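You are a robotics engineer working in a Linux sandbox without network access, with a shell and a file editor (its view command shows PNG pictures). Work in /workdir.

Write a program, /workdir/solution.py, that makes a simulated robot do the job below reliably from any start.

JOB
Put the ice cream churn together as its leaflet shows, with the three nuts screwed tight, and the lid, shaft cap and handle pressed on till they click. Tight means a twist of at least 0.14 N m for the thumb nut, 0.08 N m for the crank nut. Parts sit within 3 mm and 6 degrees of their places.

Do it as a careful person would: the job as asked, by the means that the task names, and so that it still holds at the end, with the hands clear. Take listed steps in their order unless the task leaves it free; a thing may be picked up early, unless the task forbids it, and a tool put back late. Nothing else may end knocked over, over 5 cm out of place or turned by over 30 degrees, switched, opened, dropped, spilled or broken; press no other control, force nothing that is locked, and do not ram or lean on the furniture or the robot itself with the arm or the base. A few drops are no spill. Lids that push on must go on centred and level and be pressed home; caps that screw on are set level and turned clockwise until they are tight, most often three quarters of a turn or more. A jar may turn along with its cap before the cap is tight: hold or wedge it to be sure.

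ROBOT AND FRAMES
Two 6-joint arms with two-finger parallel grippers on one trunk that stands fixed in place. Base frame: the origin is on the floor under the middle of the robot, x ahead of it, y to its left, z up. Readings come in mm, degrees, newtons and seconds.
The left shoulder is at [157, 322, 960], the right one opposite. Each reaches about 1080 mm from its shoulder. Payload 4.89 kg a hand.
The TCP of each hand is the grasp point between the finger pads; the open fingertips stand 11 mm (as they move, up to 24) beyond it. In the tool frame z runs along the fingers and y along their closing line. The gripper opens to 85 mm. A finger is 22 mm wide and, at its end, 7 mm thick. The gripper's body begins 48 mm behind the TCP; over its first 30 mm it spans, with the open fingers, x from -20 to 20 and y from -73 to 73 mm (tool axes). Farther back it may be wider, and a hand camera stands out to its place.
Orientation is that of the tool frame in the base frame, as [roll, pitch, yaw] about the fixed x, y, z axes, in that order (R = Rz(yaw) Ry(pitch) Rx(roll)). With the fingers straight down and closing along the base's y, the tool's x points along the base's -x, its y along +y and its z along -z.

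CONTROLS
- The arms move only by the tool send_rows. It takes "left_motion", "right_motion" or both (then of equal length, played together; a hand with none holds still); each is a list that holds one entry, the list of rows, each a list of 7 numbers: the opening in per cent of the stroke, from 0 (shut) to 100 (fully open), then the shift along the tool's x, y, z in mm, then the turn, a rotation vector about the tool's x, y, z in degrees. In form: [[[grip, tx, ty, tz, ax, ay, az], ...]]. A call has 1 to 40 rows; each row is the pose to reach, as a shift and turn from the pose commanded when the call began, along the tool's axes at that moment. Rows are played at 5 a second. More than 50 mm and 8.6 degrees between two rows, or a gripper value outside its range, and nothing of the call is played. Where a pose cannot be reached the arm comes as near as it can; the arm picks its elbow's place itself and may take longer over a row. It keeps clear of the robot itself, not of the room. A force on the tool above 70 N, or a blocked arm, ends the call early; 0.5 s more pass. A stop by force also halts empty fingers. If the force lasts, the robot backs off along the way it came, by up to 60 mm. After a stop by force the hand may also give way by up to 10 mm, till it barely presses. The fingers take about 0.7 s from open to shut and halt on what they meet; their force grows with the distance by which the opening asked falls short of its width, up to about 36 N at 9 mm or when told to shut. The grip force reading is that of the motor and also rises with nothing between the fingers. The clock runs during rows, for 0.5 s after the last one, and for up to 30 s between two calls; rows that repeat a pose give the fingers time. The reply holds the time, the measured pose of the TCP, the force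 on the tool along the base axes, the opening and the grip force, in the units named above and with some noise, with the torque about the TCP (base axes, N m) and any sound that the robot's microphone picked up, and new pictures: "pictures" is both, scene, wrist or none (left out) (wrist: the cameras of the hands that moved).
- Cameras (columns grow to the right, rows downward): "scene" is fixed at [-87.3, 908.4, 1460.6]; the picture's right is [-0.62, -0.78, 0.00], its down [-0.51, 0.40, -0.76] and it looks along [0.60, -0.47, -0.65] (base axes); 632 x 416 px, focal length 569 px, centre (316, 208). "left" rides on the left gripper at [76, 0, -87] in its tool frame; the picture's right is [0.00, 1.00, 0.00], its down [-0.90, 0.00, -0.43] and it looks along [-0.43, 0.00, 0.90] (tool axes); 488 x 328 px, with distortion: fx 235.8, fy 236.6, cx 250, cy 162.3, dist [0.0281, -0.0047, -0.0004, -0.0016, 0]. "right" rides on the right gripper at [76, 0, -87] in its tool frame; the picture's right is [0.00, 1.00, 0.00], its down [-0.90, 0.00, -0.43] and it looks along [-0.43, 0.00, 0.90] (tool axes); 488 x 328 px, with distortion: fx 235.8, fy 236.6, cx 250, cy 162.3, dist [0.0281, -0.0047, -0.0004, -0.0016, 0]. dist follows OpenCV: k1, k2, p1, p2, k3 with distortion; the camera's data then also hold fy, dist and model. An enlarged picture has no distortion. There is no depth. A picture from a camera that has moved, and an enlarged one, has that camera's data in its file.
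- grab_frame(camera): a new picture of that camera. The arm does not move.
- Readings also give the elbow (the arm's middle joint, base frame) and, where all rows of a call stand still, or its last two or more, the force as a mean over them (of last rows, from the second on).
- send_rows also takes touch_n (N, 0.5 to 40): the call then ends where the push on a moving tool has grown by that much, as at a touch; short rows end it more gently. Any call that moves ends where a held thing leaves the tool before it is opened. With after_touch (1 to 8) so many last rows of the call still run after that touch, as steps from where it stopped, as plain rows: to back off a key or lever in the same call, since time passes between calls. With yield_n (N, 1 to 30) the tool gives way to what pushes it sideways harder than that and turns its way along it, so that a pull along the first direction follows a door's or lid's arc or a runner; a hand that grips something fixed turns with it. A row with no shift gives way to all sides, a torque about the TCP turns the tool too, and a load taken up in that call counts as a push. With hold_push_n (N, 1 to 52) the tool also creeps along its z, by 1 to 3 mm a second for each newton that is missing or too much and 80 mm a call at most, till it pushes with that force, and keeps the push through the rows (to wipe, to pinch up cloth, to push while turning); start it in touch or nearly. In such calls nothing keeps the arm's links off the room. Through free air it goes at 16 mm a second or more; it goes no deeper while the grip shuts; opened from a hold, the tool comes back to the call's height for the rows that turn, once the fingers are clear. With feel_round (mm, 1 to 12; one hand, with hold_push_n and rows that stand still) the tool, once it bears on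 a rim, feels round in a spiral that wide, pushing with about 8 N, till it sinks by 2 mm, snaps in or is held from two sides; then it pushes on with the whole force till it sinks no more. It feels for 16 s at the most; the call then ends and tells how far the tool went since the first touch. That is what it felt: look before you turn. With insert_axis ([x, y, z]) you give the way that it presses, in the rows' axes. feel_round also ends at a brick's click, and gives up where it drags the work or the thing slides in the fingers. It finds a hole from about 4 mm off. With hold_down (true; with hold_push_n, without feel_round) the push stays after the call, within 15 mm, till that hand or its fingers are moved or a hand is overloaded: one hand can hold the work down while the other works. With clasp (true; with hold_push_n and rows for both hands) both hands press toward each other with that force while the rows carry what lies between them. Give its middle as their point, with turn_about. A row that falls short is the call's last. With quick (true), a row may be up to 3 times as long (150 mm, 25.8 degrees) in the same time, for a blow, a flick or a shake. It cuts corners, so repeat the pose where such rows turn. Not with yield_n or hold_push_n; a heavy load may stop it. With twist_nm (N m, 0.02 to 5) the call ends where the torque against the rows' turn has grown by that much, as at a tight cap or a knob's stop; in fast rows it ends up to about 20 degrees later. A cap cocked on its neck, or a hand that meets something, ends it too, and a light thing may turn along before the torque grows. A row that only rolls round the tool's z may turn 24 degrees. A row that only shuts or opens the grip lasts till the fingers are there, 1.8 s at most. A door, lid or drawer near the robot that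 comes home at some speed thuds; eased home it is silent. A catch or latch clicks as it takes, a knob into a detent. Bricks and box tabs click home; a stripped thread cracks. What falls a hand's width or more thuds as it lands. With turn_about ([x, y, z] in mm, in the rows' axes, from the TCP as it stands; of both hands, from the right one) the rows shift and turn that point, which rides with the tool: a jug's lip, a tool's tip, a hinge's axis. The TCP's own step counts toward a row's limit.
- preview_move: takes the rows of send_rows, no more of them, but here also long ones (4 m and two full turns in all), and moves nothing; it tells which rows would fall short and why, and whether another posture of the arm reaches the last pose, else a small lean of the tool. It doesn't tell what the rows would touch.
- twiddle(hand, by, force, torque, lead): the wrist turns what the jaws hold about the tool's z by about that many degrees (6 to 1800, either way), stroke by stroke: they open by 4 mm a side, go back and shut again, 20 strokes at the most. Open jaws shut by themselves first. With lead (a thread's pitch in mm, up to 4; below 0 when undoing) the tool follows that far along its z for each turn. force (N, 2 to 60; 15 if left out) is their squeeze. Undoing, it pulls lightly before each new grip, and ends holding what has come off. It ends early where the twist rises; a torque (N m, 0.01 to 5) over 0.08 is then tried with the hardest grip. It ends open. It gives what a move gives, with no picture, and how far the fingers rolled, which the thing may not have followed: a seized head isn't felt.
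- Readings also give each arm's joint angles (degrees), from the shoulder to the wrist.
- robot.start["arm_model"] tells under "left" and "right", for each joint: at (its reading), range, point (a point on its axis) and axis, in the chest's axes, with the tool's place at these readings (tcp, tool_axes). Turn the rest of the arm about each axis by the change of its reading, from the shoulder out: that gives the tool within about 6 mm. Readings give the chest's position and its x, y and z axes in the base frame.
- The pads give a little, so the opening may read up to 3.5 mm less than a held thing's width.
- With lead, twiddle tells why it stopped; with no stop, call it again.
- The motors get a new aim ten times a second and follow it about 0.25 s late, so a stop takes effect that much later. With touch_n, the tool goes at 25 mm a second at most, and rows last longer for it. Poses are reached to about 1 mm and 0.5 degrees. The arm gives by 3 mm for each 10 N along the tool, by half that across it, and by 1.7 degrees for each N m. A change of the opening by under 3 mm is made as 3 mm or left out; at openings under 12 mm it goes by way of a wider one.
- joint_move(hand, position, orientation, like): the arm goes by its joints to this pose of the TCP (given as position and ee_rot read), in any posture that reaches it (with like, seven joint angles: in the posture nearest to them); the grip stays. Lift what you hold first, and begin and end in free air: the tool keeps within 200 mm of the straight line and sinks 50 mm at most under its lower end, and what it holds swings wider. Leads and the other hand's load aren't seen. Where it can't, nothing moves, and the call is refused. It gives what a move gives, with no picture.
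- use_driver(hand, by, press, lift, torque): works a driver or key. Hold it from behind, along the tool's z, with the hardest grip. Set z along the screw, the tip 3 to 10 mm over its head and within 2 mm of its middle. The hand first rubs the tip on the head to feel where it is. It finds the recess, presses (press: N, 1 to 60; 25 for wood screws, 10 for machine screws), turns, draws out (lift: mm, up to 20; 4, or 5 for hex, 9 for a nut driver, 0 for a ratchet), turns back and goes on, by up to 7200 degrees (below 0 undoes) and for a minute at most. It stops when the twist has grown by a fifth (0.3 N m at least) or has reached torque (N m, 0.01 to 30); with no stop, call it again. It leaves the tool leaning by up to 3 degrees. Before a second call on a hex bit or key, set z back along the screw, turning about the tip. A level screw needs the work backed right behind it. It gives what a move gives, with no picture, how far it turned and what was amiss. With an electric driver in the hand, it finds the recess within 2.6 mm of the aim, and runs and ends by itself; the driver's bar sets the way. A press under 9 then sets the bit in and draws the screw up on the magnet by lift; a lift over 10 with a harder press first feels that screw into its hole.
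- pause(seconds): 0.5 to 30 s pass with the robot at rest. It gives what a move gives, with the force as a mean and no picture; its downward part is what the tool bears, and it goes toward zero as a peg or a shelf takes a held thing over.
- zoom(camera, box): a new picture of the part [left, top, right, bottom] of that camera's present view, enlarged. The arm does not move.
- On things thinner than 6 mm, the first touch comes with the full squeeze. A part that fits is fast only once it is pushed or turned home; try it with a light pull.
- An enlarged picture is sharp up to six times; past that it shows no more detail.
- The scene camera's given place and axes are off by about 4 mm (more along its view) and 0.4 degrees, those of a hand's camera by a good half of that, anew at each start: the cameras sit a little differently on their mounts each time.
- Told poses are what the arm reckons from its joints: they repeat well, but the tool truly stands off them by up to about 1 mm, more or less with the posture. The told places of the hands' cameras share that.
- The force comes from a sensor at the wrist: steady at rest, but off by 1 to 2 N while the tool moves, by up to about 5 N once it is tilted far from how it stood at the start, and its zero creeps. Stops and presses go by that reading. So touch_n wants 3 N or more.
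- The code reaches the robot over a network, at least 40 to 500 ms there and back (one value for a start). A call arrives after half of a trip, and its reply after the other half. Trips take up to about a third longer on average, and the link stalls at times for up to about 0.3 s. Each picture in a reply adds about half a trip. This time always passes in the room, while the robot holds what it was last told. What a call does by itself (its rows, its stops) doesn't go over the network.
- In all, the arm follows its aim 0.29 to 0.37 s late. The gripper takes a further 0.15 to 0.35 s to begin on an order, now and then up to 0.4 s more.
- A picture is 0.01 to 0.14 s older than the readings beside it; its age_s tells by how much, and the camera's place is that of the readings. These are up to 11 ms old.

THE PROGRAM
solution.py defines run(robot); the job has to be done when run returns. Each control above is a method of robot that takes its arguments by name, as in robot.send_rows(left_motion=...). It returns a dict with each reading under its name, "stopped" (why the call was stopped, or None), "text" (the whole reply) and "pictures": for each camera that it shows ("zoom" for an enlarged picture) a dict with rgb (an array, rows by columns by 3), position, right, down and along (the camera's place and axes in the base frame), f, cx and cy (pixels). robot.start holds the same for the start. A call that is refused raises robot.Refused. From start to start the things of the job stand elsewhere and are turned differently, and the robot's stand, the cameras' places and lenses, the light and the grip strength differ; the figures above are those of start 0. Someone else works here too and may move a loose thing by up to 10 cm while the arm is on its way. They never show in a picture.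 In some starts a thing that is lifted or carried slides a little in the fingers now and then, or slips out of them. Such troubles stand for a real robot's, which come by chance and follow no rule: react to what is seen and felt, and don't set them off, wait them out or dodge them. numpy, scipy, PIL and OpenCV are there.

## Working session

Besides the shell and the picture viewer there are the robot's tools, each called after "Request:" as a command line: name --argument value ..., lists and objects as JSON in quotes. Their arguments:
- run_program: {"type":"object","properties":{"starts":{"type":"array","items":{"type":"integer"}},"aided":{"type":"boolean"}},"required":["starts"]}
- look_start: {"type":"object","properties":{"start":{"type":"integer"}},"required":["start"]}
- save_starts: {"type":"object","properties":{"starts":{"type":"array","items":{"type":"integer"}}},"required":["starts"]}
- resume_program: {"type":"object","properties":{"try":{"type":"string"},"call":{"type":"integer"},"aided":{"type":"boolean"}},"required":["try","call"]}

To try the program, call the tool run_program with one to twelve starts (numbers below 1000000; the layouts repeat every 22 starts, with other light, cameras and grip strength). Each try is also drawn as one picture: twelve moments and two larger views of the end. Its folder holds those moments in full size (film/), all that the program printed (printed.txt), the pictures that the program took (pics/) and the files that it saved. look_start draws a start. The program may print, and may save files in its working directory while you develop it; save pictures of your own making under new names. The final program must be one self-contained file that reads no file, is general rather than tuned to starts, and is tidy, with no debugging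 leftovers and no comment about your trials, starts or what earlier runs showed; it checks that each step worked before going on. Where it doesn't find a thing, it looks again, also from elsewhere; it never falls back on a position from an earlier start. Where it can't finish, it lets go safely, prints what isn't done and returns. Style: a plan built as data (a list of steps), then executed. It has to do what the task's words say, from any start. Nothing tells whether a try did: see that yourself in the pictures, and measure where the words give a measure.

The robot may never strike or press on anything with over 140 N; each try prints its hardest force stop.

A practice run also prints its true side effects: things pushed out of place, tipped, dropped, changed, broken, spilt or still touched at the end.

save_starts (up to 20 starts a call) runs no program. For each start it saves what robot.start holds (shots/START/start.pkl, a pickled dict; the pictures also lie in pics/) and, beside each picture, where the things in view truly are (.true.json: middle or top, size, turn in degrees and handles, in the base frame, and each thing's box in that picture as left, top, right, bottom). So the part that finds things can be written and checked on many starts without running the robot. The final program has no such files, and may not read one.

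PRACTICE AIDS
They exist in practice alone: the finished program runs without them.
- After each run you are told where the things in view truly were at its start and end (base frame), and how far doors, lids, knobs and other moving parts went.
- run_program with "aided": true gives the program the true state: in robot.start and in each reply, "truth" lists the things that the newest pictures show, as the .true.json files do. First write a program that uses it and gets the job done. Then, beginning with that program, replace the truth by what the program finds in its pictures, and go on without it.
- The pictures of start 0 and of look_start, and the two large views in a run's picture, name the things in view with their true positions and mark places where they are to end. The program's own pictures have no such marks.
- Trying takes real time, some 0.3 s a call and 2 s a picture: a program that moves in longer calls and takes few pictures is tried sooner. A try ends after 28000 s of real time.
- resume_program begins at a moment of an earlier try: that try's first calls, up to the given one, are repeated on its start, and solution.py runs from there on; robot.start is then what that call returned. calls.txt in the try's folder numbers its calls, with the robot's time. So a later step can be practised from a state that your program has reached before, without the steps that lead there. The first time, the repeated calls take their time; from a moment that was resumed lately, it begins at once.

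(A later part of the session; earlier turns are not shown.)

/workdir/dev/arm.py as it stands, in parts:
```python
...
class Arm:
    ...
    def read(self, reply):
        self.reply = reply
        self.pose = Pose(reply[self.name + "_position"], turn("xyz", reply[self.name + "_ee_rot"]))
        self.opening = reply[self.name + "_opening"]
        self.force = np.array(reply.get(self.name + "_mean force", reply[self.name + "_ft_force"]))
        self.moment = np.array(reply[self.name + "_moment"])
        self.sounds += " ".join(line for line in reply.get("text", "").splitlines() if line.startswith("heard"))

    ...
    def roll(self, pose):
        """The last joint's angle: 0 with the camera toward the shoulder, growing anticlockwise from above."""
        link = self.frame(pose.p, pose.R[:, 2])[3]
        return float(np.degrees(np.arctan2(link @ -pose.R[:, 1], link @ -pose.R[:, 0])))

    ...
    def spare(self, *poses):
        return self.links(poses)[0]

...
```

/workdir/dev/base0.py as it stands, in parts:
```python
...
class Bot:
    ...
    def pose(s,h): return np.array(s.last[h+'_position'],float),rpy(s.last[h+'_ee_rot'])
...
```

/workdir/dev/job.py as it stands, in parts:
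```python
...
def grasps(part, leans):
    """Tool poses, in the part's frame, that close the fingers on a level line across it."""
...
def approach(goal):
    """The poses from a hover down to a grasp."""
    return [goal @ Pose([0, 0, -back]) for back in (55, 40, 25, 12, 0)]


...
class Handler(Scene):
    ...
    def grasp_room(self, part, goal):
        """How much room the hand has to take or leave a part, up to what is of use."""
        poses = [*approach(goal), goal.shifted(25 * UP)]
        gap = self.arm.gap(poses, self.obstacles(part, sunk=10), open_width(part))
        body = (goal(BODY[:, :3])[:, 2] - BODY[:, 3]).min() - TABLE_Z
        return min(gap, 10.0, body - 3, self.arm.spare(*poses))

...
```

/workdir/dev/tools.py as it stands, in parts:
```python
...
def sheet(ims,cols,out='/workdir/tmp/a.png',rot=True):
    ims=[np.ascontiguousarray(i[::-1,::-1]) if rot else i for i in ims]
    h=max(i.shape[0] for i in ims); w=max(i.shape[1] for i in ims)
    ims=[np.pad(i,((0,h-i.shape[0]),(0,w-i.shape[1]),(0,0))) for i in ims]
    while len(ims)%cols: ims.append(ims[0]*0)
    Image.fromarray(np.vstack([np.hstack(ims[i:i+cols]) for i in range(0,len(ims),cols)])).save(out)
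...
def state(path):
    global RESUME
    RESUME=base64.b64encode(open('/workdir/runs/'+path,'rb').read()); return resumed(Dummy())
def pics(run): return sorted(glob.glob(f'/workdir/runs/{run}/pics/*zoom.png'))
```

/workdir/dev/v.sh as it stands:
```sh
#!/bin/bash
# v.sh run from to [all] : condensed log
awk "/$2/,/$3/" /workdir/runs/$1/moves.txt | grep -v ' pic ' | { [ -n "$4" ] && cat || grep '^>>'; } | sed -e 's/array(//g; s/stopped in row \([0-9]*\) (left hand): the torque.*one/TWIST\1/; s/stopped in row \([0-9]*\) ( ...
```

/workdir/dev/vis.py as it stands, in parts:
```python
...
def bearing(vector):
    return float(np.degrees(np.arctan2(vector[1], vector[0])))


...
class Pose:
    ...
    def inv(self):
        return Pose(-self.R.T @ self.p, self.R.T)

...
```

```bash
cd /workdir; W=230 dev/v.sh 017_start15 'calibrate' 'XXX' all | head -60
```

```text
calibrate 5 [-0.11 -0.56 6.68] [-0.08 0.01 -0.04] [807.56 14.63 740.01] 146.67 0.06 0.57
===== canister call 27 real 70 cpu 16
# 28 t 48.3 l 10 {'quick': True} p [726.2 46.1 902.7] r 136 e [ 0.1 -0.4 -0.2] [ 0.1 -0.3 0. ] F [1.7 1.5 0.6] M [ 0.06 -0.03 0.01] w 26 26.9 
# 30 t 50.4 l 5 {'quick': True} p [754.6 -11.7 903.2] r 139 e [-0.7 -0.1 0.3] [ 0. -0.1 -0.1] F [-0.4 0.1 -0.5] M [ 0.02 -0.06 0. ] w 26 25.8 
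measure tub 0.53 [805.68 21.18 740.72] 156.98 0.00 moved [-1.88 6.55 0.71] 10.31 TRUE[769, 48, 820] y-157 t0 z740.0
colour 0.33
# 32 t 56.3 l 13 {'touch_n': 5} p [758.7 -14.3 864.4] r 150 e [-0.2 -0.3 -0.1] [0.2 0.1 0. ] F [-0.3 0.3 0.7] M [-0.04 -0.03 0. ] w 26 25.8 stop12 touch
TROUBLE the fingers met something on their way to the tub
# 33 t 57.6 l 2 p [758.6 -13.9 909.3] r 149 e [-0.3 0.1 -0.2] [0.1 0.1 0. ] F [ 0. 0.2 -0.5] M [ 0. 0.05 -0.03] w 26 25.8 
# 34 t 64.5 l 28 {'quick': True} p [748.7 -44.4 903.9] r -149 e [0.4 0.4 0.3] [-0. 0.1 -0.3] F [-0.5 0.3 -1.1] M [-0.04 -0.07 0.02] w 26 25.8 
# 36 t 66 l 2 {'quick': True} p [812.2 -37.1 903.2] r -150 e [-0.6 -0.2 -0.4] [-0. 0.2 0.3] F [-0.2 -0.1 -0.4] M [ 0.02 -0.02 -0.01] w 26 25.8 
measure tub 0.07 [813.28 19.38 740.45] 171.08 0.00 moved [ 7.6 -1.8 -0.27] 14.11 TRUE[769, 48, 820] y-157 t0 z740.0
colour 0.35
# 38 t 73.1 l 14 {'quick': True} p [ 708.7 43.6 1033.8] r -20 e [ 0.7 0.6 -0.2] [-0. -0. -0.] F [ 0.7 0.9 -1.9] M [-0.03 0.15 0.04] w 85 84.7 
# 43 t 75.7 l 3 {'quick': True} p [ 767.9 129.7 1033.5] r -29 e [-0.5 -0. -0.4] [-0.2 -0.1 -0.1] F [ 0.1 1.3 -1.9] M [-0.12 0.06 0.04] w 85 84.7 
pick_out tub 0.89 [769.98 47.23 739.94] 24.37 0.00 TRUE[769, 48, 820] y-157 t0 z740.0
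# 48 t 80.8 l 5 {'quick': True} p [840.7 98.4 903.2] r 7 e [ 0.3 -0.7 0.4] [-0.2 0.1 -0.1] F [-0.3 -1.9 0.4] M [-0.09 0.05 -0.01] w 26 26.9 
# 50 t 82.9 l 5 {'quick': True} p [776.2 106. 902.8] r 8 e [ 0.5 0.6 -0. ] [ 0.3 -0.1 -0.1] F [ 0. 0.2 -0.2] M [-0.03 0.03 0.01] w 26 26.5 
measure tub 0.52 [777.84 46.86 740.49] 33.69 0.00 moved [ 7.85 -0.36 0.55] 9.32 TRUE[816, 54, 820] y-103 t0 z740.0
colour 0.46
# 52 t 88.3 l 11 {'touch_n': 5} p [773.8 104.9 864.2] r 17 e [-0.3 -0.3 0. ] [-0.2 0.1 -0.1] F [-0.5 0.2 1.4] M [ 0.01 -0.06 -0.03] w 26 26.5 stop10 touch
TROUBLE the fingers met something on their way to the tub
# 53 t 89.5 l 2 p [773.8 104.7 908.9] r 18 e [-0.3 -0.6 -0.3] [-0.2 0.1 0. ] F [-0.3 0.1 -0.3] M [0. 0. 0.] w 26 26.5 
# 54 t 93.8 l 7 {'quick': True} p [909.5 53.4 912.4] r -31 e [-0.4 0.3 1. ] [ 0.3 -0.2 0.1] F [-0.5 -0.6 1.7] M [ 0.13 -0.01 -0.01] w 85 85.3 
# 56 t 95.2 l 2 {'quick': True} p [921.8 112.6 900. ] r -35 e [ 0.3 0.4 -0.4] [-0.2 -0.1 0.1] F [-0.5 0. 1.1] M [ 0.03 -0.04 0.03] w 85 85.3 
measure canister 0.83 [926.38 105.29 740.01] moved [-0.82 -1.21 -0.4 ] 0.00 TRUE[925, 106, 794] y-142 t0 z740.0
colour 0.69
# 58 t 98.8 l 12 {'touch_n': 5} p [927.7 104.6 845.9] r -34 e [0.3 0.3 0.1] [-0.2 -0.1 0.1] F [-0.9 -0.5 1.2] M [ 0.08 -0.09 0.01] w 85 85.3 
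# 59 t 101.4 l 2 p [927.5 103.8 845.9] r -34 e [ 0.1 -0.5 0.1] [-0.2 -0.1 0.1] F [-0.8 -0.5 1.4] M [0.13 0.02 0.01] w 0 71.1 
take canister 71.10 [ 0.77 0.45 -0.04] TRUE[926, 106, 794] y-142 t0 z740.0
# 60 t 102.9 l 3 p [927.3 104.1 869.9] r -34 e [-0.1 -0.2 -0.9] [-0.2 -0.1 0.1] F [-0.4 -0.5 -1.4] M [ 0.08 -0.04 0.01] w 0 71.1 
hold canister (0.87, [ 0.18, -0.26, -0.55]), [ 0.01, -0.16, -0. ])) (0.87, [ 0.3 , -0.26, -0.62]), [ 0.01, -0.11, -0. ]))
# 62 t 108.1 l 20 {'quick': True} p [557.3 20.9 871.8] r -40 e [-0.5 0.9 1.4] [ 0.4 0.2 -0.1] F [-1. -0.4 -0.8] M [ 0.07 -0.1 0.02] w 0 71.1 
hold canister (0.77, [ 0.17, -0.12, -0.06]), [ 0.07, 0.09, -0. ])) (0.76, [ 0.41, -0.13, -0.13]), [ 0.07, 0.2 , -0. ]))
# 64 t 111.9 l 13 {'touch_n': 4.0} p [558.6 20.7 845.6] r -41 e [ 0.9 0.6 -0. ] [-0.1 0. -0.1] F [-1. -0.4 1.1] M [ 0.06 -0.13 0.02] w 0 71.1 stop13 touch
# 65 t 113.5 l 2 p [558.6 20.7 845.6] r -41 e [ 0.9 0.6 -0. ] [-0.1 0. -0.1] F [-0.8 -0.6 0.8] M [ 0.11 -0.11 0.02] w 85 84.7 
# 66 t 115.2 l 4 p [554.2 29.9 900. ] r -41 e [0.5 1.1 0.2] [-0.1 0. -0.1] F [-0.7 -0.8 0.3] M [ 0.13 -0.07 0. ] w 85 84.7 
# 67 t 119.2 l 3 {'quick': True} p [609.2 -15.9 900.4] r -8 e [-0.6 -0.7 -0.1] [-0.1 -0.1 -0.1] F [-0.6 0.2 -0.7] M [-0.02 -0.05 -0.01] w 85 84.7 
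# 69 t 120.6 l 2 {'quick': True} p [557.1 22.6 900.5] r -9 e [0.5 0.5 0. ] [-0.1 -0.2 -0.1] F [ 0.2 -0.5 -0.4] M [ 0.11 0.05 -0.01] w 85 84.7 
measure canister 0.80 [558.21 22.84 740.17] -20.00 0.00 moved [1.66 0.75 0.12] 0.00 TRUE[558, 24, 794] y-163 t0 z740.0
colour 0.67
# 71 t 124 l 11 {'touch_n': 5} p [558. 22.6 845.8] r -8 e [-0.2 -0.2 0.2] [-0. 0.1 0.2] F [-0.1 0.1 0. ] M [-0.01 0.01 -0.02] w 85 84.7 
# 72 t 126.4 l 2 p [558. 22.6 845.8] r -8 e [-0.2 -0.2 0.2] [-0. 0.1 0.2] F [-0.1 0.1 0.3] M [-0.02 -0.01 -0.01] w 0 71.1 
take canister 71.10 [-0.22 0.51 0.2 ] TRUE[558, 24, 794] y-163 t0 z740.0
# 73 t 127.9 l 3 p [557.7 22.6 870.3] r -8 e [-0.5 -0.2 -0.3] [-0. 0.1 0.2] F [ 0.1 -0.1 -2.3] M [ 0.04 0.03 -0.01] w 0 71.1 
hold canister (0.73, [ 0.31, -0.12, -0.16]), [-0.07, -0.25, -0. ])) (0.75, [ 0.69, -0.17, -0.21]), [-0.05, -0.08, -0. ]))
# 75 t 132.2 l 15 {'quick': True} p [834.8 14.3 967.2] r -11 e [-0.2 -0.1 -0.4] [ 0.1 0. -0.2] F [ 0. 0.2 -1.3] M [-0.01 0.03 0.01] w 0 71.1 
# 77 t 133.9 l 3 {'quick': True} p [778.7 46.4 968.2] r -11 e [ 0.1 -0.3 0.2] [0.1 0.1 0.4] F [ 0.4 0. -2.1] M [0.02 0.1 0. ] w 0 71.1 
measure tub 0.10 [788.35 42.57 740.18] 40.28 0.00 moved [10.52 -4.3 -0.31] 6.59 TRUE[816, 54, 820] y-103 t0 z740.0
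# 79 t 138.9 l 6 {'quick': True} p [ 663.8 87. 1028.8] r -18 e [0.8 0.8 0.1] [-0.1 -0.1 -0.1] F [ 0.7 1.4 -4.3] M [-0.04 0.18 0.12] w 0 71.1 
# 82 t 140.8 l 3 {'quick': True} p [ 731.9 168.7 1028.7] r -28 e [-0.5 0. 0. ] [-0.2 0.1 -0.2] F [ 0.4 1.2 -4.1] M [-0.04 0.14 0.09] w 0 71.1 
pick_out tub 0.00 None None None TRUE[816, 54, 820] y-103 t0 z740.0
# 85 t 143.6 l 7 {'quick': True} p [ 736.8 332.6 1107.5] r -42 e [ 0.2 -0.4 0.3] [ 0.1 -0.3 0.2] F [-0.1 1.2 -4.4] M [-0.03 0.13 0.09] w 0 71.1 
# 88 t 146.1 l 6 {'quick': True} p [ 693.7 169.9 1106.6] r -26 e [-0.4 -0.4 0.1] [-0.1 0.3 -0.1] F [ 0.5 2.1 -3.6] M [-0.16 0.14 0.15] w 0 71.1 
# 91 t 148.9 l 7 {'quick': True} p [ 560.1 9.6 1106.3] r -7 e [ 0.5 -0. -0.9] [ 0.4 0.1 -0. ] F [ 0.9 2.2 -4. ] M [-0.14 0.18 0.17] w 0 71.1 
pick_out tub 0.00 None None None TRUE[816, 54, 820] y-103 t0 z740.0
# 94 t 150.8 l 3 {'quick': True} p [ 509.1 -61.3 1026.9] r 4 e [-0.6 -0.5 -0.1] [-0.3 -0.2 0.1] F [ 1.3 2.8 -4.6] M [-0.08 0.28 0.27] w 0 71.1 
# 97 t 154.4 l 11 {'quick': True} p [ 660.6 215.8 1031.3] r -35 e [0.1 0.8 1.1] [0.4 0.1 0.2] F [ 0.4 0.5 -3.2] M [-0.04 0.1 -0.01] w 0 71.1 
pick_out tub 0.00 None None None TRUE[816, 54, 820] y-103 t0 z740.0
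TROUBLE the tub is nowhere to be seen
```

View /workdir/runs/017_start15/film.png

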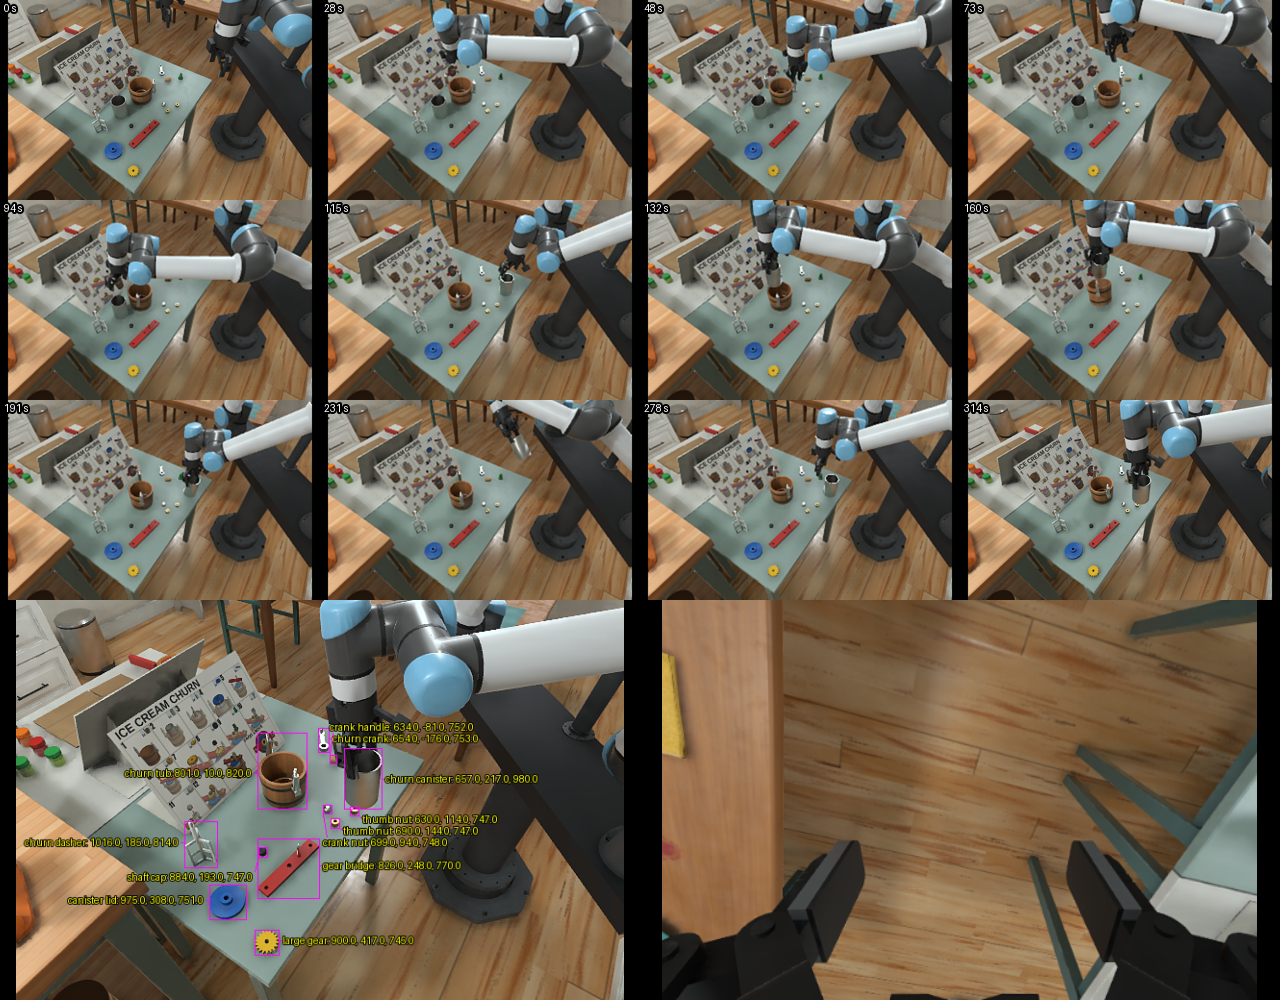

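```bash
cd /workdir/runs/017_start15; ls; ls pics | grep png | tr '\n' ' ' | cut -c1-600; sed -n 24,33p calls.txt | cut -c1-200; python3 - <<'EOF'
exec(open('/workdir/dev/tools.py').read())
ps=pics('017_start15')
import re
sel=[p for p in ps if int(re.findall(r'(\d+)_zoom',p)[0]) in (26,27,29,31,35,37,47,49,51)]
print([p[-14:] for p in sel])
sheet([np.array(Image.open(p).convert('RGB')) for p in sel],3)
EOF
```

```text
calls.txt
film
film.png
fit_001_tub.jpg
fit_002_tub.jpg
fit_003_tub.jpg
fit_004_canister.jpg
fit_005_canister.jpg
fit_006_canister.jpg
fit_007_canister.jpg
fit_008_canister.jpg
fit_009_tub.jpg
fit_010_tub.jpg
fit_011_canister.jpg
fit_012_canister.jpg
fit_013_canister.jpg
fit_014_tub.jpg
fit_015_tub.jpg
fit_016_canister.jpg
fit_017_canister.jpg
fit_018_canister.jpg
fit_019_tub.jpg
moves.txt
pics
printed.txt
solution.py
state_1.pkl
state_27.pkl
000_left.png 000_right.png 000_scene.png 003_zoom.png 005_zoom.png 006_zoom.png 007_zoom.png 009_zoom.png 010_zoom.png 011_zoom.png 012_zoom.png 014_zoom.png 016_zoom.png 017_zoom.png 018_zoom.png 021_zoom.png 023_zoom.png 026_zoom.png 029_zoom.png 031_zoom.png 034_zoom.png 036_zoom.png 042_zoom.png 044_zoom.png 047_zoom.png 048_zoom.png 049_zoom.png 050_zoom.png 052_zoom.png 053_zoom.png 054_zoom.png 055_zoom.png 058_zoom.png 060_zoom.png 066_zoom.png 068_zoom.png 073_zoom.png 076_zoom.png 082_zoom.png 084_zoom.png 089_zoom.png 092_zoom.png 094_zoom.png 096_zoom.png 097_zoom.png 100_zoom.png 
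24 39.9 s zoom
25 43.2 s send_rows
26 43.4 s zoom
27 48.3 s send_rows
28 48.4 s zoom
29 50.4 s send_rows
30 50.6 s zoom
31 56.3 s send_rows
32 57.6 s send_rows
33 64.5 s send_rows
['s/026_zoom.png', 's/029_zoom.png', 's/031_zoom.png', 's/047_zoom.png', 's/049_zoom.png']
```

View /workdir/tmp/a.png

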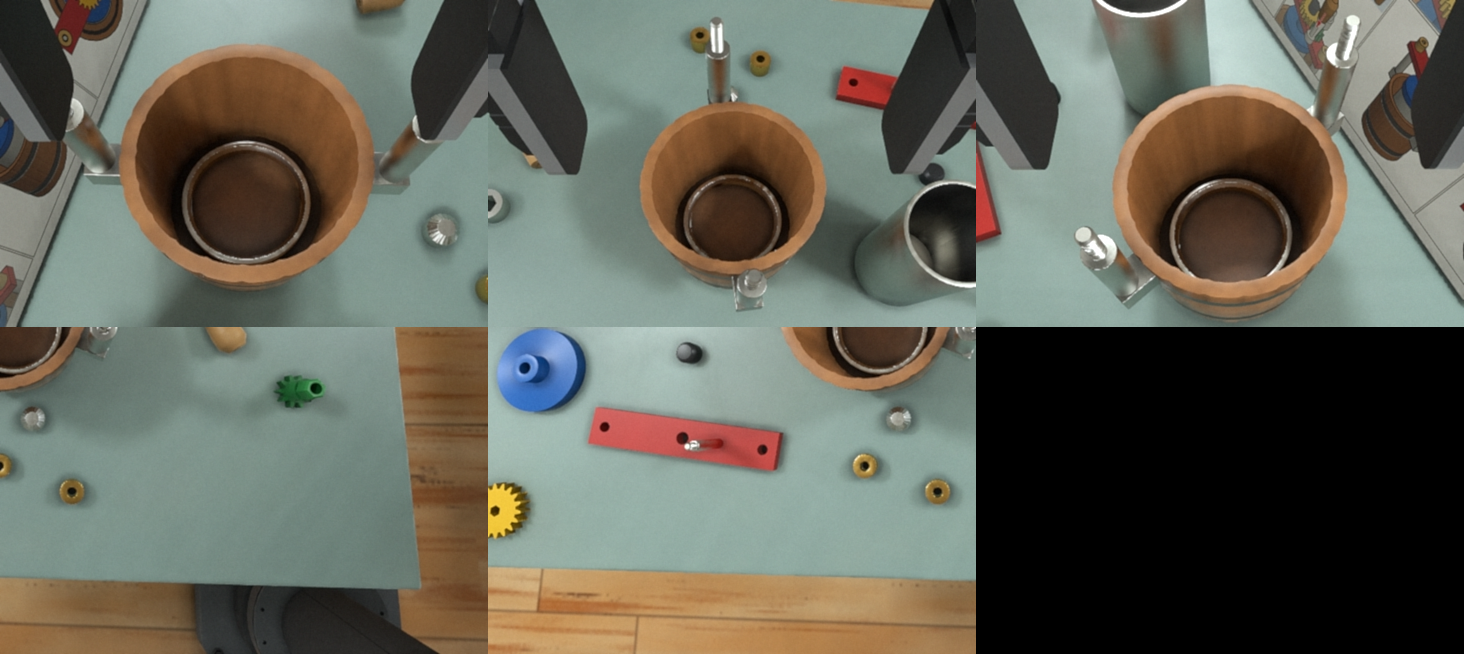

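```bash
cd /workdir/runs/017_start15; python3 - <<'EOF'
from PIL import Image
import numpy as np
Image.fromarray(np.vstack([np.array(Image.open(f)) for f in ('fit_001_tub.jpg','fit_003_tub.jpg')])).save('/workdir/tmp/a.png')
EOF
cat pics/034_zoom.true.json | cut -c1-330; echo;  cat pics/031_zoom.true.json | cut -c1-330; echo; cat pics/036_zoom.true.json | cut -c1-330; echo; grep -h 'TRUE' moves.txt | grep tub | sed 's/.*TRUE//' | uniq -c
```

```text
      1 [807.0, 16.0, 820.0] y149.0 t0 z740.0
      3 [769.0, 48.0, 820.0] y-157.0 t0 z740.0
      5 [816.0, 54.0, 820.0] y-103.0 t0 z740.0
      8 [808.0, 48.0, 820.0] y-95.0 t0 z740.0
      8 [801.0, 10.0, 820.0] y-71.0 t0 z740.0cat: pics/034_zoom.true.json: No such file or directory
cat: pics/031_zoom.true.json: No such file or directory
cat: pics/036_zoom.true.json: No such file or directory
```

View /workdir/tmp/a.png

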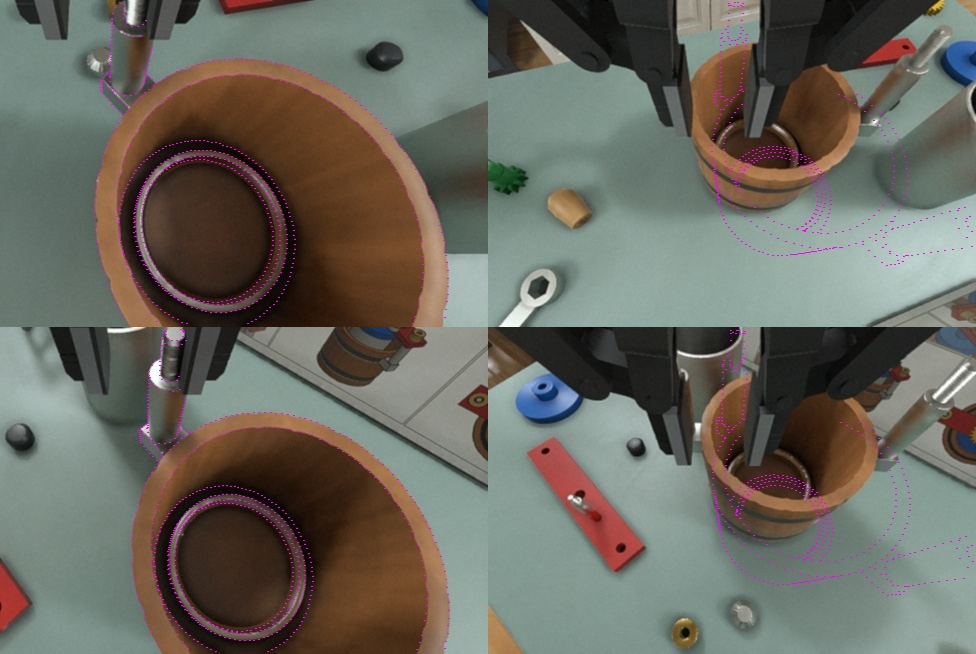

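```bash
cd /workdir; W=210 dev/v.sh 017_start2 'survey' 'XXX' | head -24; echo; W=210 dev/v.sh 017_start7 '===== canister' 'XXX' all | head -26 ; echo;  W=210 dev/v.sh 017_start4 '===== bridge' 'XXX' all | head -34
```

```text
survey [678.67 -89.94 739.87] -44.83 [ 81.78 -16.31 0. ] 12
calibrate 5 [-0.07 -2.12 -0.79] [ 0.16 -0.14 0.1 ] [637.17 -74.37 739.98] 132.67 0.13 0.83
===== canister call 27 real 63 cpu 14
TROUBLE there is no clear way for the arm
measure tub 0.86 [634.79 -66.45 739.32] 142.58 0.01 moved [-2.38 7.92 -0.66] 9.91 TRUE[634, -66, 820] y142 t0 z740.0
colour 0.99
take tub 9.20 [1.35 2.04 2.31] TRUE[635, -66, 820] y141 t1 z740.0
measure tub 0.87 [657.54 -66.96 739.04] 131.28 0.00 moved [-3.78 0.94 -0.96] -1.39 TRUE[657, -66, 820] y131 t0 z740.0
colour 1.00
take tub 9.20 [2.14 1.01 1.39] TRUE[657, -66, 820] y130 t0 z740.0
measure tub 0.85 [680.59 -66.23 739.37] 130.60 0.00 moved [-4.88 -4.8 -0.63] -2.07 TRUE[680, -66, 820] y130 t0 z740.0
colour 1.00
take tub 9.20 [1.7 1.98 1.16] TRUE[681, -66, 821] y130 t1 z740.0
measure tub 0.86 [704.83 -61.12 739.41] 130.94 0.00 moved [-4.79 -6.16 -0.59] -1.73 TRUE[704, -61, 820] y131 t0 z740.0
colour 1.00
take tub 9.20 [1.85 1.28 1.83] TRUE[705, -61, 820] y130 t0 z740.0
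measure tub 0.87 [687.06 -54.85 739.25] 127.85 0.00 moved [ 1.59 -6.36 -0.75] -4.82 TRUE[686, -54, 820] y128 t0 z740.0
colour 1.00
take tub 9.20 [0.89 2.31 2.18] TRUE[687, -55, 821] y125 t1 z739.0
measure tub 0.86 [704.87 -51.14 739.28] 128.63 0.00 moved [-4.75 -9.12 -0.72] -4.03 TRUE[704, -51, 820] y128 t0 z740.0
colour 1.00
take tub 9.20 [1.43 1.81 2.46] TRUE[704, -51, 820] y127 t0 z740.0
measure tub 0.87 [687.95 -51.04 739.19] 129.28 0.00 moved [ 2.48 -2.55 -0.81] -3.39 TRUE[687, -51, 820] y129 t0 z740.0
colour 1.00

===== canister call 27 real 50 cpu 8
# 28 t 37.6 l 6 {'quick': True} p [887.5 64.9 900.9] r 0 e [ 0.6 -0.7 0.2] [ 0.3 -0.2 0. ] F [-0.1 0.2 -0.4] M [-0.04 -0.01 0.01] w 85 85.2 
# 30 t 38.9 l 2 {'quick': True} p [823.2 82.4 901.4] r 0 e [-0.9 -0.1 0.7] [-0.2 -0. 0.1] F [0.1 0.3 0. ] M [-0.05 0. 0. ] w 85 85.2 
measure canister 0.85 [823.44 81.6 739.97] -0.00 0.00 moved [-0.65 -0.86 -0.26] -0.00 TRUE[823, 81, 794] y-141 t0 z740.0
colour 0.96
# 32 t 42.2 l 12 {'touch_n': 5} p [824.3 81.9 845.2] r 0 e [ 0.9 0.3 -0.2] [-0.2 0.1 0. ] F [0.2 0.2 0.1] M [-0.04 0.02 0.01] w 85 85.2 
# 33 t 44.3 l 2 p [824.2 81.8 845.4] r -1 e [0.8 0.2 0. ] [-0.2 0.1 -0.3] F [-0.2 0.1 0. ] M [ 0.03 -0.06 0.02] w 0 71.6 
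take canister 71.60 [ 0.68 -0.02 0. ] TRUE[823, 82, 794] y-141 t0 z740.0
# 34 t 45.6 l 3 p [823.9 81.7 869.8] r -1 e [ 0.5 0.1 -0.6] [-0.2 0.1 -0.3] F [-0.3 0.1 -1.8] M [-0.02 -0.05 0. ] w 0 71.6 
hold canister (0.79, [ 0.19, 0.13, -0.2 ]), [ 0.01, -0.09, -0. ])) (0.78, [ 0.31, 0.1 , -0.3 ]), [ 0.02, -0.04, -0. ]))
# 36 t 48 l 10 {'quick': True} p [ 820.4 76.2 1025.2] r 0 e [ 0.2 -0.9 -0.1] [ 0.1 -0. -0. ] F [ 0.3 0.6 -0.5] M [-0.1 0.03 0. ] w 0 0 stop5 the held thing left the tool; the commanded pose is now the measured 
# 37 t 49.1 l 0 wait p [ 820.3 76.2 1025.3] r 0 e [ 0.1 -0.9 0. ] [ 0.1 -0. -0. ] F [ 0. 0.4 -0.2] M [-0.04 0.01 0. ] w 0 0 
TROUBLE the canister slipped out of the fingers
# 38 t 50.1 l 2 p [ 820.2 76.1 1070.2] r 0 e [-0.1 -0.2 -0.1] [-0. -0.1 -0. ] F [-0.2 0.1 -0.5] M [-0.02 -0.02 0. ] w 0 0 
# 39 t 51.4 l 3 {'quick': True} p [ 708. 92.6 1032.6] r -27 e [-0.1 -0.1 0.8] [-0.1 0.2 -0.1] F [0.4 0. 0.1] M [-0.01 0.06 0.01] w 85 85.2 
# 44 t 53.2 l 3 {'quick': True} p [ 758.5 182.3 1031.8] r -36 e [-0.3 0.8 -0.8] [0. 0.2 0.3] F [ 0.4 -0.3 -0.4] M [0.04 0.08 0. ] w 85 85.2 
pick_out canister 0.74 [767.93 -40.7 778.46] -111.63 90.00 TRUE[788, 7, 781] y167 t84 z728.0
# 49 t 59.1 l 10 {'quick': True} p [801.9 36.6 871. ] r -111 e [ 0.3 -0.6 0.5] [-0. -0.3 -0.3] F [1. 0.5 0.3] M [-0.01 0.1 -0.08] w 85 85.2 
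# 51 t 60.3 l 2 {'quick': True} p [821.8 83.9 828.7] r -114 e [ 0.4 1. -0. ] [0.2 0.2 0.2] F [1.1 0.7 0.2] M [-0.05 0.1 -0.08] w 85 85.2 
measure canister 0.31 [762.85 -37.89 778.76] 61.97 90.00 moved [-5.08 2.81 0.3 ] 173.59 TRUE[788, 7, 781] y167 t84 z728.0
colour 0.00
# 53 t 63.5 l 11 {'quick': True} p [ 675.2 33.5 1029. ] r -20 e [-1. 0.1 -0.1] [ 0. -0.4 -0. ] F [ 0.8 -0.3 0. ] M [0.01 0.12 0.02] w 85 85.2 
# 58 t 65.4 l 3 {'quick': True} p [ 728.1 124.6 1029. ] r -29 e [ 0.3 0.1 -0.6] [-0.1 -0.1 0. ] F [ 0.2 -0.3 -0.2] M [0.04 0.06 0. ] w 85 85.2 
pick_out canister 0.66 [767.55 -42.48 777.55] -113.08 90.00 TRUE[788, 7, 781] y167 t84 z728.0
# 63 t 71.4 l 10 {'quick': True} p [800.4 35. 869.5] r -110 e [-0.7 -0.5 -0.1] [-0.1 0.1 -0. ] F [1.3 0.6 0.1] M [-0.04 0.12 -0.11] w 85 85.2 
# 65 t 72.6 l 2 {'quick': True} p [820.8 81.5 827.4] r -114 e [ 0.1 0.3 -0.4] [-0. 0.2 0. ] F [ 1.2 1.2 -0.2] M [-0.13 0.12 -0.06] w 85 85.2 

===== bridge call 140 real 322 cpu 44
# 141 t 242.7 l 16 {'quick': True} p [668.4 209.5 820.2] r 45 e [-0.3 -0.3 0.4] [0. 0.1 0. ] F [-0.2 0.1 0.1] M [-0.02 -0.04 0.01] w 52 51.6 
# 143 t 244.4 l 2 {'quick': True} p [617.2 169.5 819.5] r 50 e [-0.5 -0. -0.3] [0.1 0.1 0. ] F [ 0.6 0.4 -1.2] M [-0.04 0.06 0. ] w 52 51.6 
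measure bridge 0.95 [618.29 170.08 739.85] -141.82 0.00 moved [0.6 0.57 1.48] -0.11 TRUE[619, 170, 770] y-142 t0 z740.0
colour 1.00
# 145 t 248.3 l 12 {'touch_n': 5} p [618.8 170.1 767. ] r 50 e [0.5 0. 0.7] [0. 0.1 0.1] F [ 0.1 0.1 -0.2] M [0.02 0. 0.03] w 52 51.6 
# 146 t 250.2 l 2 p [618.9 170. 767.1] r 50 e [ 0.6 -0.1 0.8] [0. 0.1 0.1] F [0. 0.2 0.1] M [ 0.02 -0.04 0.05] w 0 34 
take bridge 34.00 [0.38 0.39 0.79] TRUE[619, 170, 770] y-142 t0 z740.0
# 147 t 251.8 l 3 p [618.6 170.3 791. ] r 50 e [ 0.3 0.2 -0.3] [0. 0.1 0.1] F [-0.3 0.1 -2.7] M [ 0.01 -0.04 0. ] w 0 34 
hold bridge (0.89, [-0.03, -0.04, -0.45]), [-0.03, -0.01, -0.13])) (0.9, [ 0.06, -0.04, -0.73]), [-0.04, 0.07, -0.11]))
# 149 t 255.8 l 12 {'quick': True} p [695.8 -39.4 954.6] r -16 e [-1. -1. 0.8] [ 0.1 0. -0.1] F [ 0.1 0.3 -2.3] M [-0.03 0.04 0. ] w 0 34 
# 151 t 257.6 l 3 {'quick': True} p [648.8 5.4 953.3] r -17 e [ 0.4 0.4 -0.6] [-0.3 -0.2 0. ] F [-0.4 0.4 -0.4] M [-0.02 -0.06 0.01] w 0 0 stop3 the held thing left the tool; the commanded pose is now the measu
# 152 t 258.9 l 0 wait p [648.8 5.5 953.8] r -18 e [ 0.4 0.5 -0.1] [-0.1 -0.1 -0.1] F [-0.3 -0.1 -0.4] M [ 0.03 -0.03 0.01] w 0 0 
TROUBLE the bridge slipped out of the fingers
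# 153 t 260.2 l 2 p [648.4 5.7 997.9] r -18 e [-0.3 0.3 -0.9] [-0.1 -0.1 0. ] F [ 0. -0.4 -0.8] M [ 0.08 0. -0.01] w 0 0 
# 154 t 261.7 l 2 {'quick': True} p [695.7 -38.4 992.1] r -16 e [-0.7 -0.2 0.6] [ 0.1 -0.1 -0. ] F [-0.3 0.2 -0.4] M [-0.02 -0.05 0.01] w 0 0 
# 157 t 264.7 l 2 {'quick': True} p [649.6 4.8 990.7] r -18 e [ 1.5 -0.5 -0.8] [ 0.1 -0.1 -0. ] F [-0.1 0.4 -0.9] M [-0.05 -0.01 0.02] w 0 0 
measure tub 0.93 [647.68 5.36 739.74] 137.80 0.01 moved [-0.43 0.05 -0.38] -0.27 TRUE[649, 5, 820] y138 t0 z740.0
measure bridge 0.21 [648.04 5.45 877.83] 138.15 0.15 moved [0.35 0.09 0.08] 0.41 TRUE[523, -73, 751] y138 t106 z726.0
measure bridge 0.21 [647.57 5.52 890.55] 137.56 0.06 moved [-0.12 0.16 -0.7 ] -0.19 TRUE[523, -73, 751] y138 t106 z726.0
measure bridge 0.20 [646.38 6.44 903.86] 137.80 0.09 moved [-1.31 1.08 -0.88] 0.06 TRUE[523, -73, 751] y138 t106 z726.0
offset bridge 0.21 [-0.12 0.16 12.8 ] 0.06
# 160 t 270.2 l 3 {'quick': True} p [ 559.7 19.6 1040.8] r -14 e [-0.3 0.3 0.2] [-0.3 0.1 0. ] F [ 0.3 -0.5 -1.2] M [0.13 0.06 0. ] w 85 84.8 
# 165 t 274.3 l 3 {'quick': True} p [ 638.3 98.1 1040.5] r -25 e [-0.9 -0.4 0.2] [-0.1 -0. 0.1] F [0. 0. 0.] M [ 0.03 0.01 -0.01] w 85 84.8 
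pick_out bridge 0.89 [547.81 -57.2 759.75] 137.68 107.00 TRUE[523, -73, 751] y138 t106 z726.0
TROUBLE the bridge cannot be taken where it lies
# 170 t 285.4 l 2 p [ 644.1 93. 1084.9] r -25 e [-0.2 0.7 0.2] [-0.1 -0.1 0. ] F [-0.1 0. -1.1] M [0.03 0.02 0.01] w 85 84.8 
TROUBLE the bridge cannot be taken where it lies
# 171 t 287 l 2 p [ 650.4 86.2 1128.8] r -25 e [ 0.4 -1. -0.3] [-0. 0. -0.] F [ 0.8 -0.1 -0.8] M [ 0.05 0.13 -0.01] w 85 84.8 
TROUBLE the bridge cannot be taken where it lies
# 172 t 288.6 l 2 p [ 656.3 81. 1173.2] r -25 e [-0. 0.6 0.2] [ 0.1 -0.1 -0. ] F [-0.5 -0.2 -0.7] M [ 0.04 -0.04 -0.01] w 85 84.8 
TROUBLE the bridge cannot be taken where it lies
# 173 t 290.2 l 2 p [ 662.4 74.3 1217. ] r -24 e [ 0.2 -0.9 -0.4] [-0. -0. 0.] F [-0.3 0. -0.5] M [0.06 0.01 0.02] w 85 84.8 
TROUBLE the bridge cannot be taken where it lies
```

```bash
cd /workdir/runs/; python3 - <<'EOF'
from PIL import Image
import numpy as np,glob
a=np.array(Image.open(sorted(glob.glob('017_start7/fit_*'))[2]))
b=np.hstack([np.array(Image.open(sorted(glob.glob(f'017_start{n}/film/*'))[-1]).convert('RGB').resize((488,328))) for n in (7,4)])
Image.fromarray(np.vstack([a,b])).save('/workdir/tmp/a.png')
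EOF
ls 017_start7/film
```

```text
00_0s.png
01_28s.png
02_65s.png
03_90s.png
04_115s.png
05_146s.png
06_209s.png
07_260s.png
08_327s.png
09_410s.png
10_541s.png
11_650s.png
```

View /workdir/tmp/a.png

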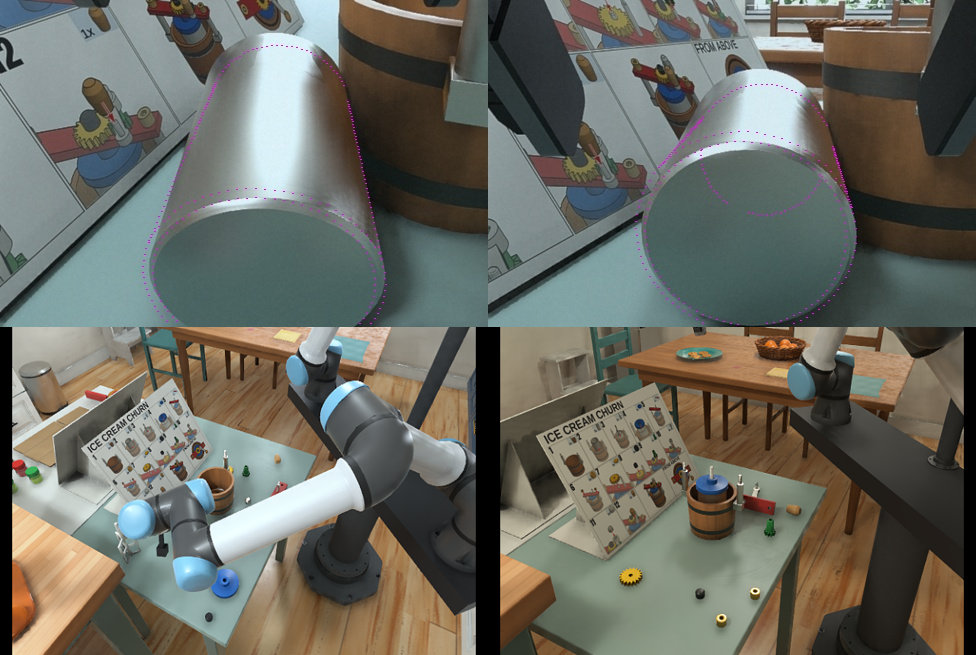

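```bash
cd /workdir; W=170 dev/v.sh 017_start2 '===== canister' 'XXX' all | head -12; grep -E 'pick_out (canister|dasher)' runs/017_start2/moves.txt | head -3; cat > tmp/t2.py <<'EOF'
exec(open('/workdir/dev/tools.py').read())
s=state('017_start2/state_27.pkl'); p=s.parts['canister']
print(s.table.inv()(p.pose.p), (s.table.inv()@s.leaflet).p, s.leaflet.inv()(p.pose([0,0,100])))
for tool in grasps(p,range(-180,180,10)):
    g=p.pose@tool; r=s.grasp_room(p,g)
    if r>-6: print(round(r,1),round(180-g.tilt),round(s.arm.roll(g)),round(bearing(g.R[:,2])),round(s.arm.spare(*approach(g))))
EOF
python3 tmp/t2.py
```

```text
===== canister call 27 real 63 cpu 14
# 28 t 42.4 l 10 {'quick': True} p [566.5 -23. 902.9] r 133 e [0.7 0.8 0.1] [ 0.2 -0.3 0.4] F [2.3 0.6 0.2] M [ 0.05 -0.01 -0.02] w 26 25.8 
TROUBLE there is no clear way for the arm
# 30 t 43.8 l 2 p [565.4 -23.2 947.5] r 133 e [-0.9 -0.1 -0.4] [-0. 0.2 -0.1] F [ 0.1 -0.1 -1.1] M [ 0.05 0.02 -0.03] w 26 25.5 
# 31 t 46.5 l 2 {'quick': True} p [523.8 -63.5 908.2] r 137 e [0.2 0.5 0.4] [ 0.1 -0.1 -0.2] F [ 0.2 0.1 -0.3] M [0.03 0.04 0. ] w 26 25.5 
# 33 t 47.7 l 2 {'quick': True} p [579.9 -87.2 902.6] r 136 e [-0.2 -0. -0.2] [-0.2 0.1 -0.1] F [ 0.1 -0.7 0.1] M [ 0.11 0. -0.02] w 26 25.5 
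measure tub 0.86 [634.79 -66.45 739.32] 142.58 0.01 moved [-2.38 7.92 -0.66] 9.91 TRUE[634, -66, 820] y142 t0 z740.0
colour 0.99
# 35 t 53.1 l 12 {'touch_n': 5} p [580.9 -89.5 847.8] r 146 e [ 0.1 -0.6 0.6] [-0.2 -0.1 0. ] F [ 0.3 -0.3 0.1] M [0.09 0.07 0. ] w 26 25.5 
# 36 t 54.8 l 2 p [580.9 -88.4 848.6] r 147 e [0.1 0.5 1.4] [ 0.4 -0.8 0.7] F [-1.1 1.6 1.6] M [ 0.21 -0.33 0.33] w 0 9.2 
take tub 9.20 [1.35 2.04 2.31] TRUE[635, -66, 820] y141 t1 z740.0
# 37 t 56.9 l 7 {'touch_n': 15} p [602.2 -81.1 850.4] r 136 e [-2. -0.4 2.6] [ 0.4 -0.2 0.6] F [-7.3 1.3 6.2] M [ 0.14 -0.23 0.22] w 0 9.2 
>> pick_out canister 0.76 [972.4  -13.4  739.49] 0.00 0.00 TRUE[967.0, -11.0, 794.0] y55.0 t0 z740.0
>> pick_out dasher 0.73 [810.6   61.81 740.54] 74.03 0.00 TRUE[810.0, 69.0, 814.0] y158.0 t0 z740.0
[154.35 261.37  -0.38] [ 81.78 -16.31   0.  ] [ 23.57 274.21 128.64]
-4.3 60 -33 -60 47
-4.8 50 -38 -60 41
-5.4 40 -41 -60 25
-3.6 50 123 -75 15
-5.4 40 139 -60 25
-4.8 50 142 -60 41
-4.3 60 147 -60 47
```

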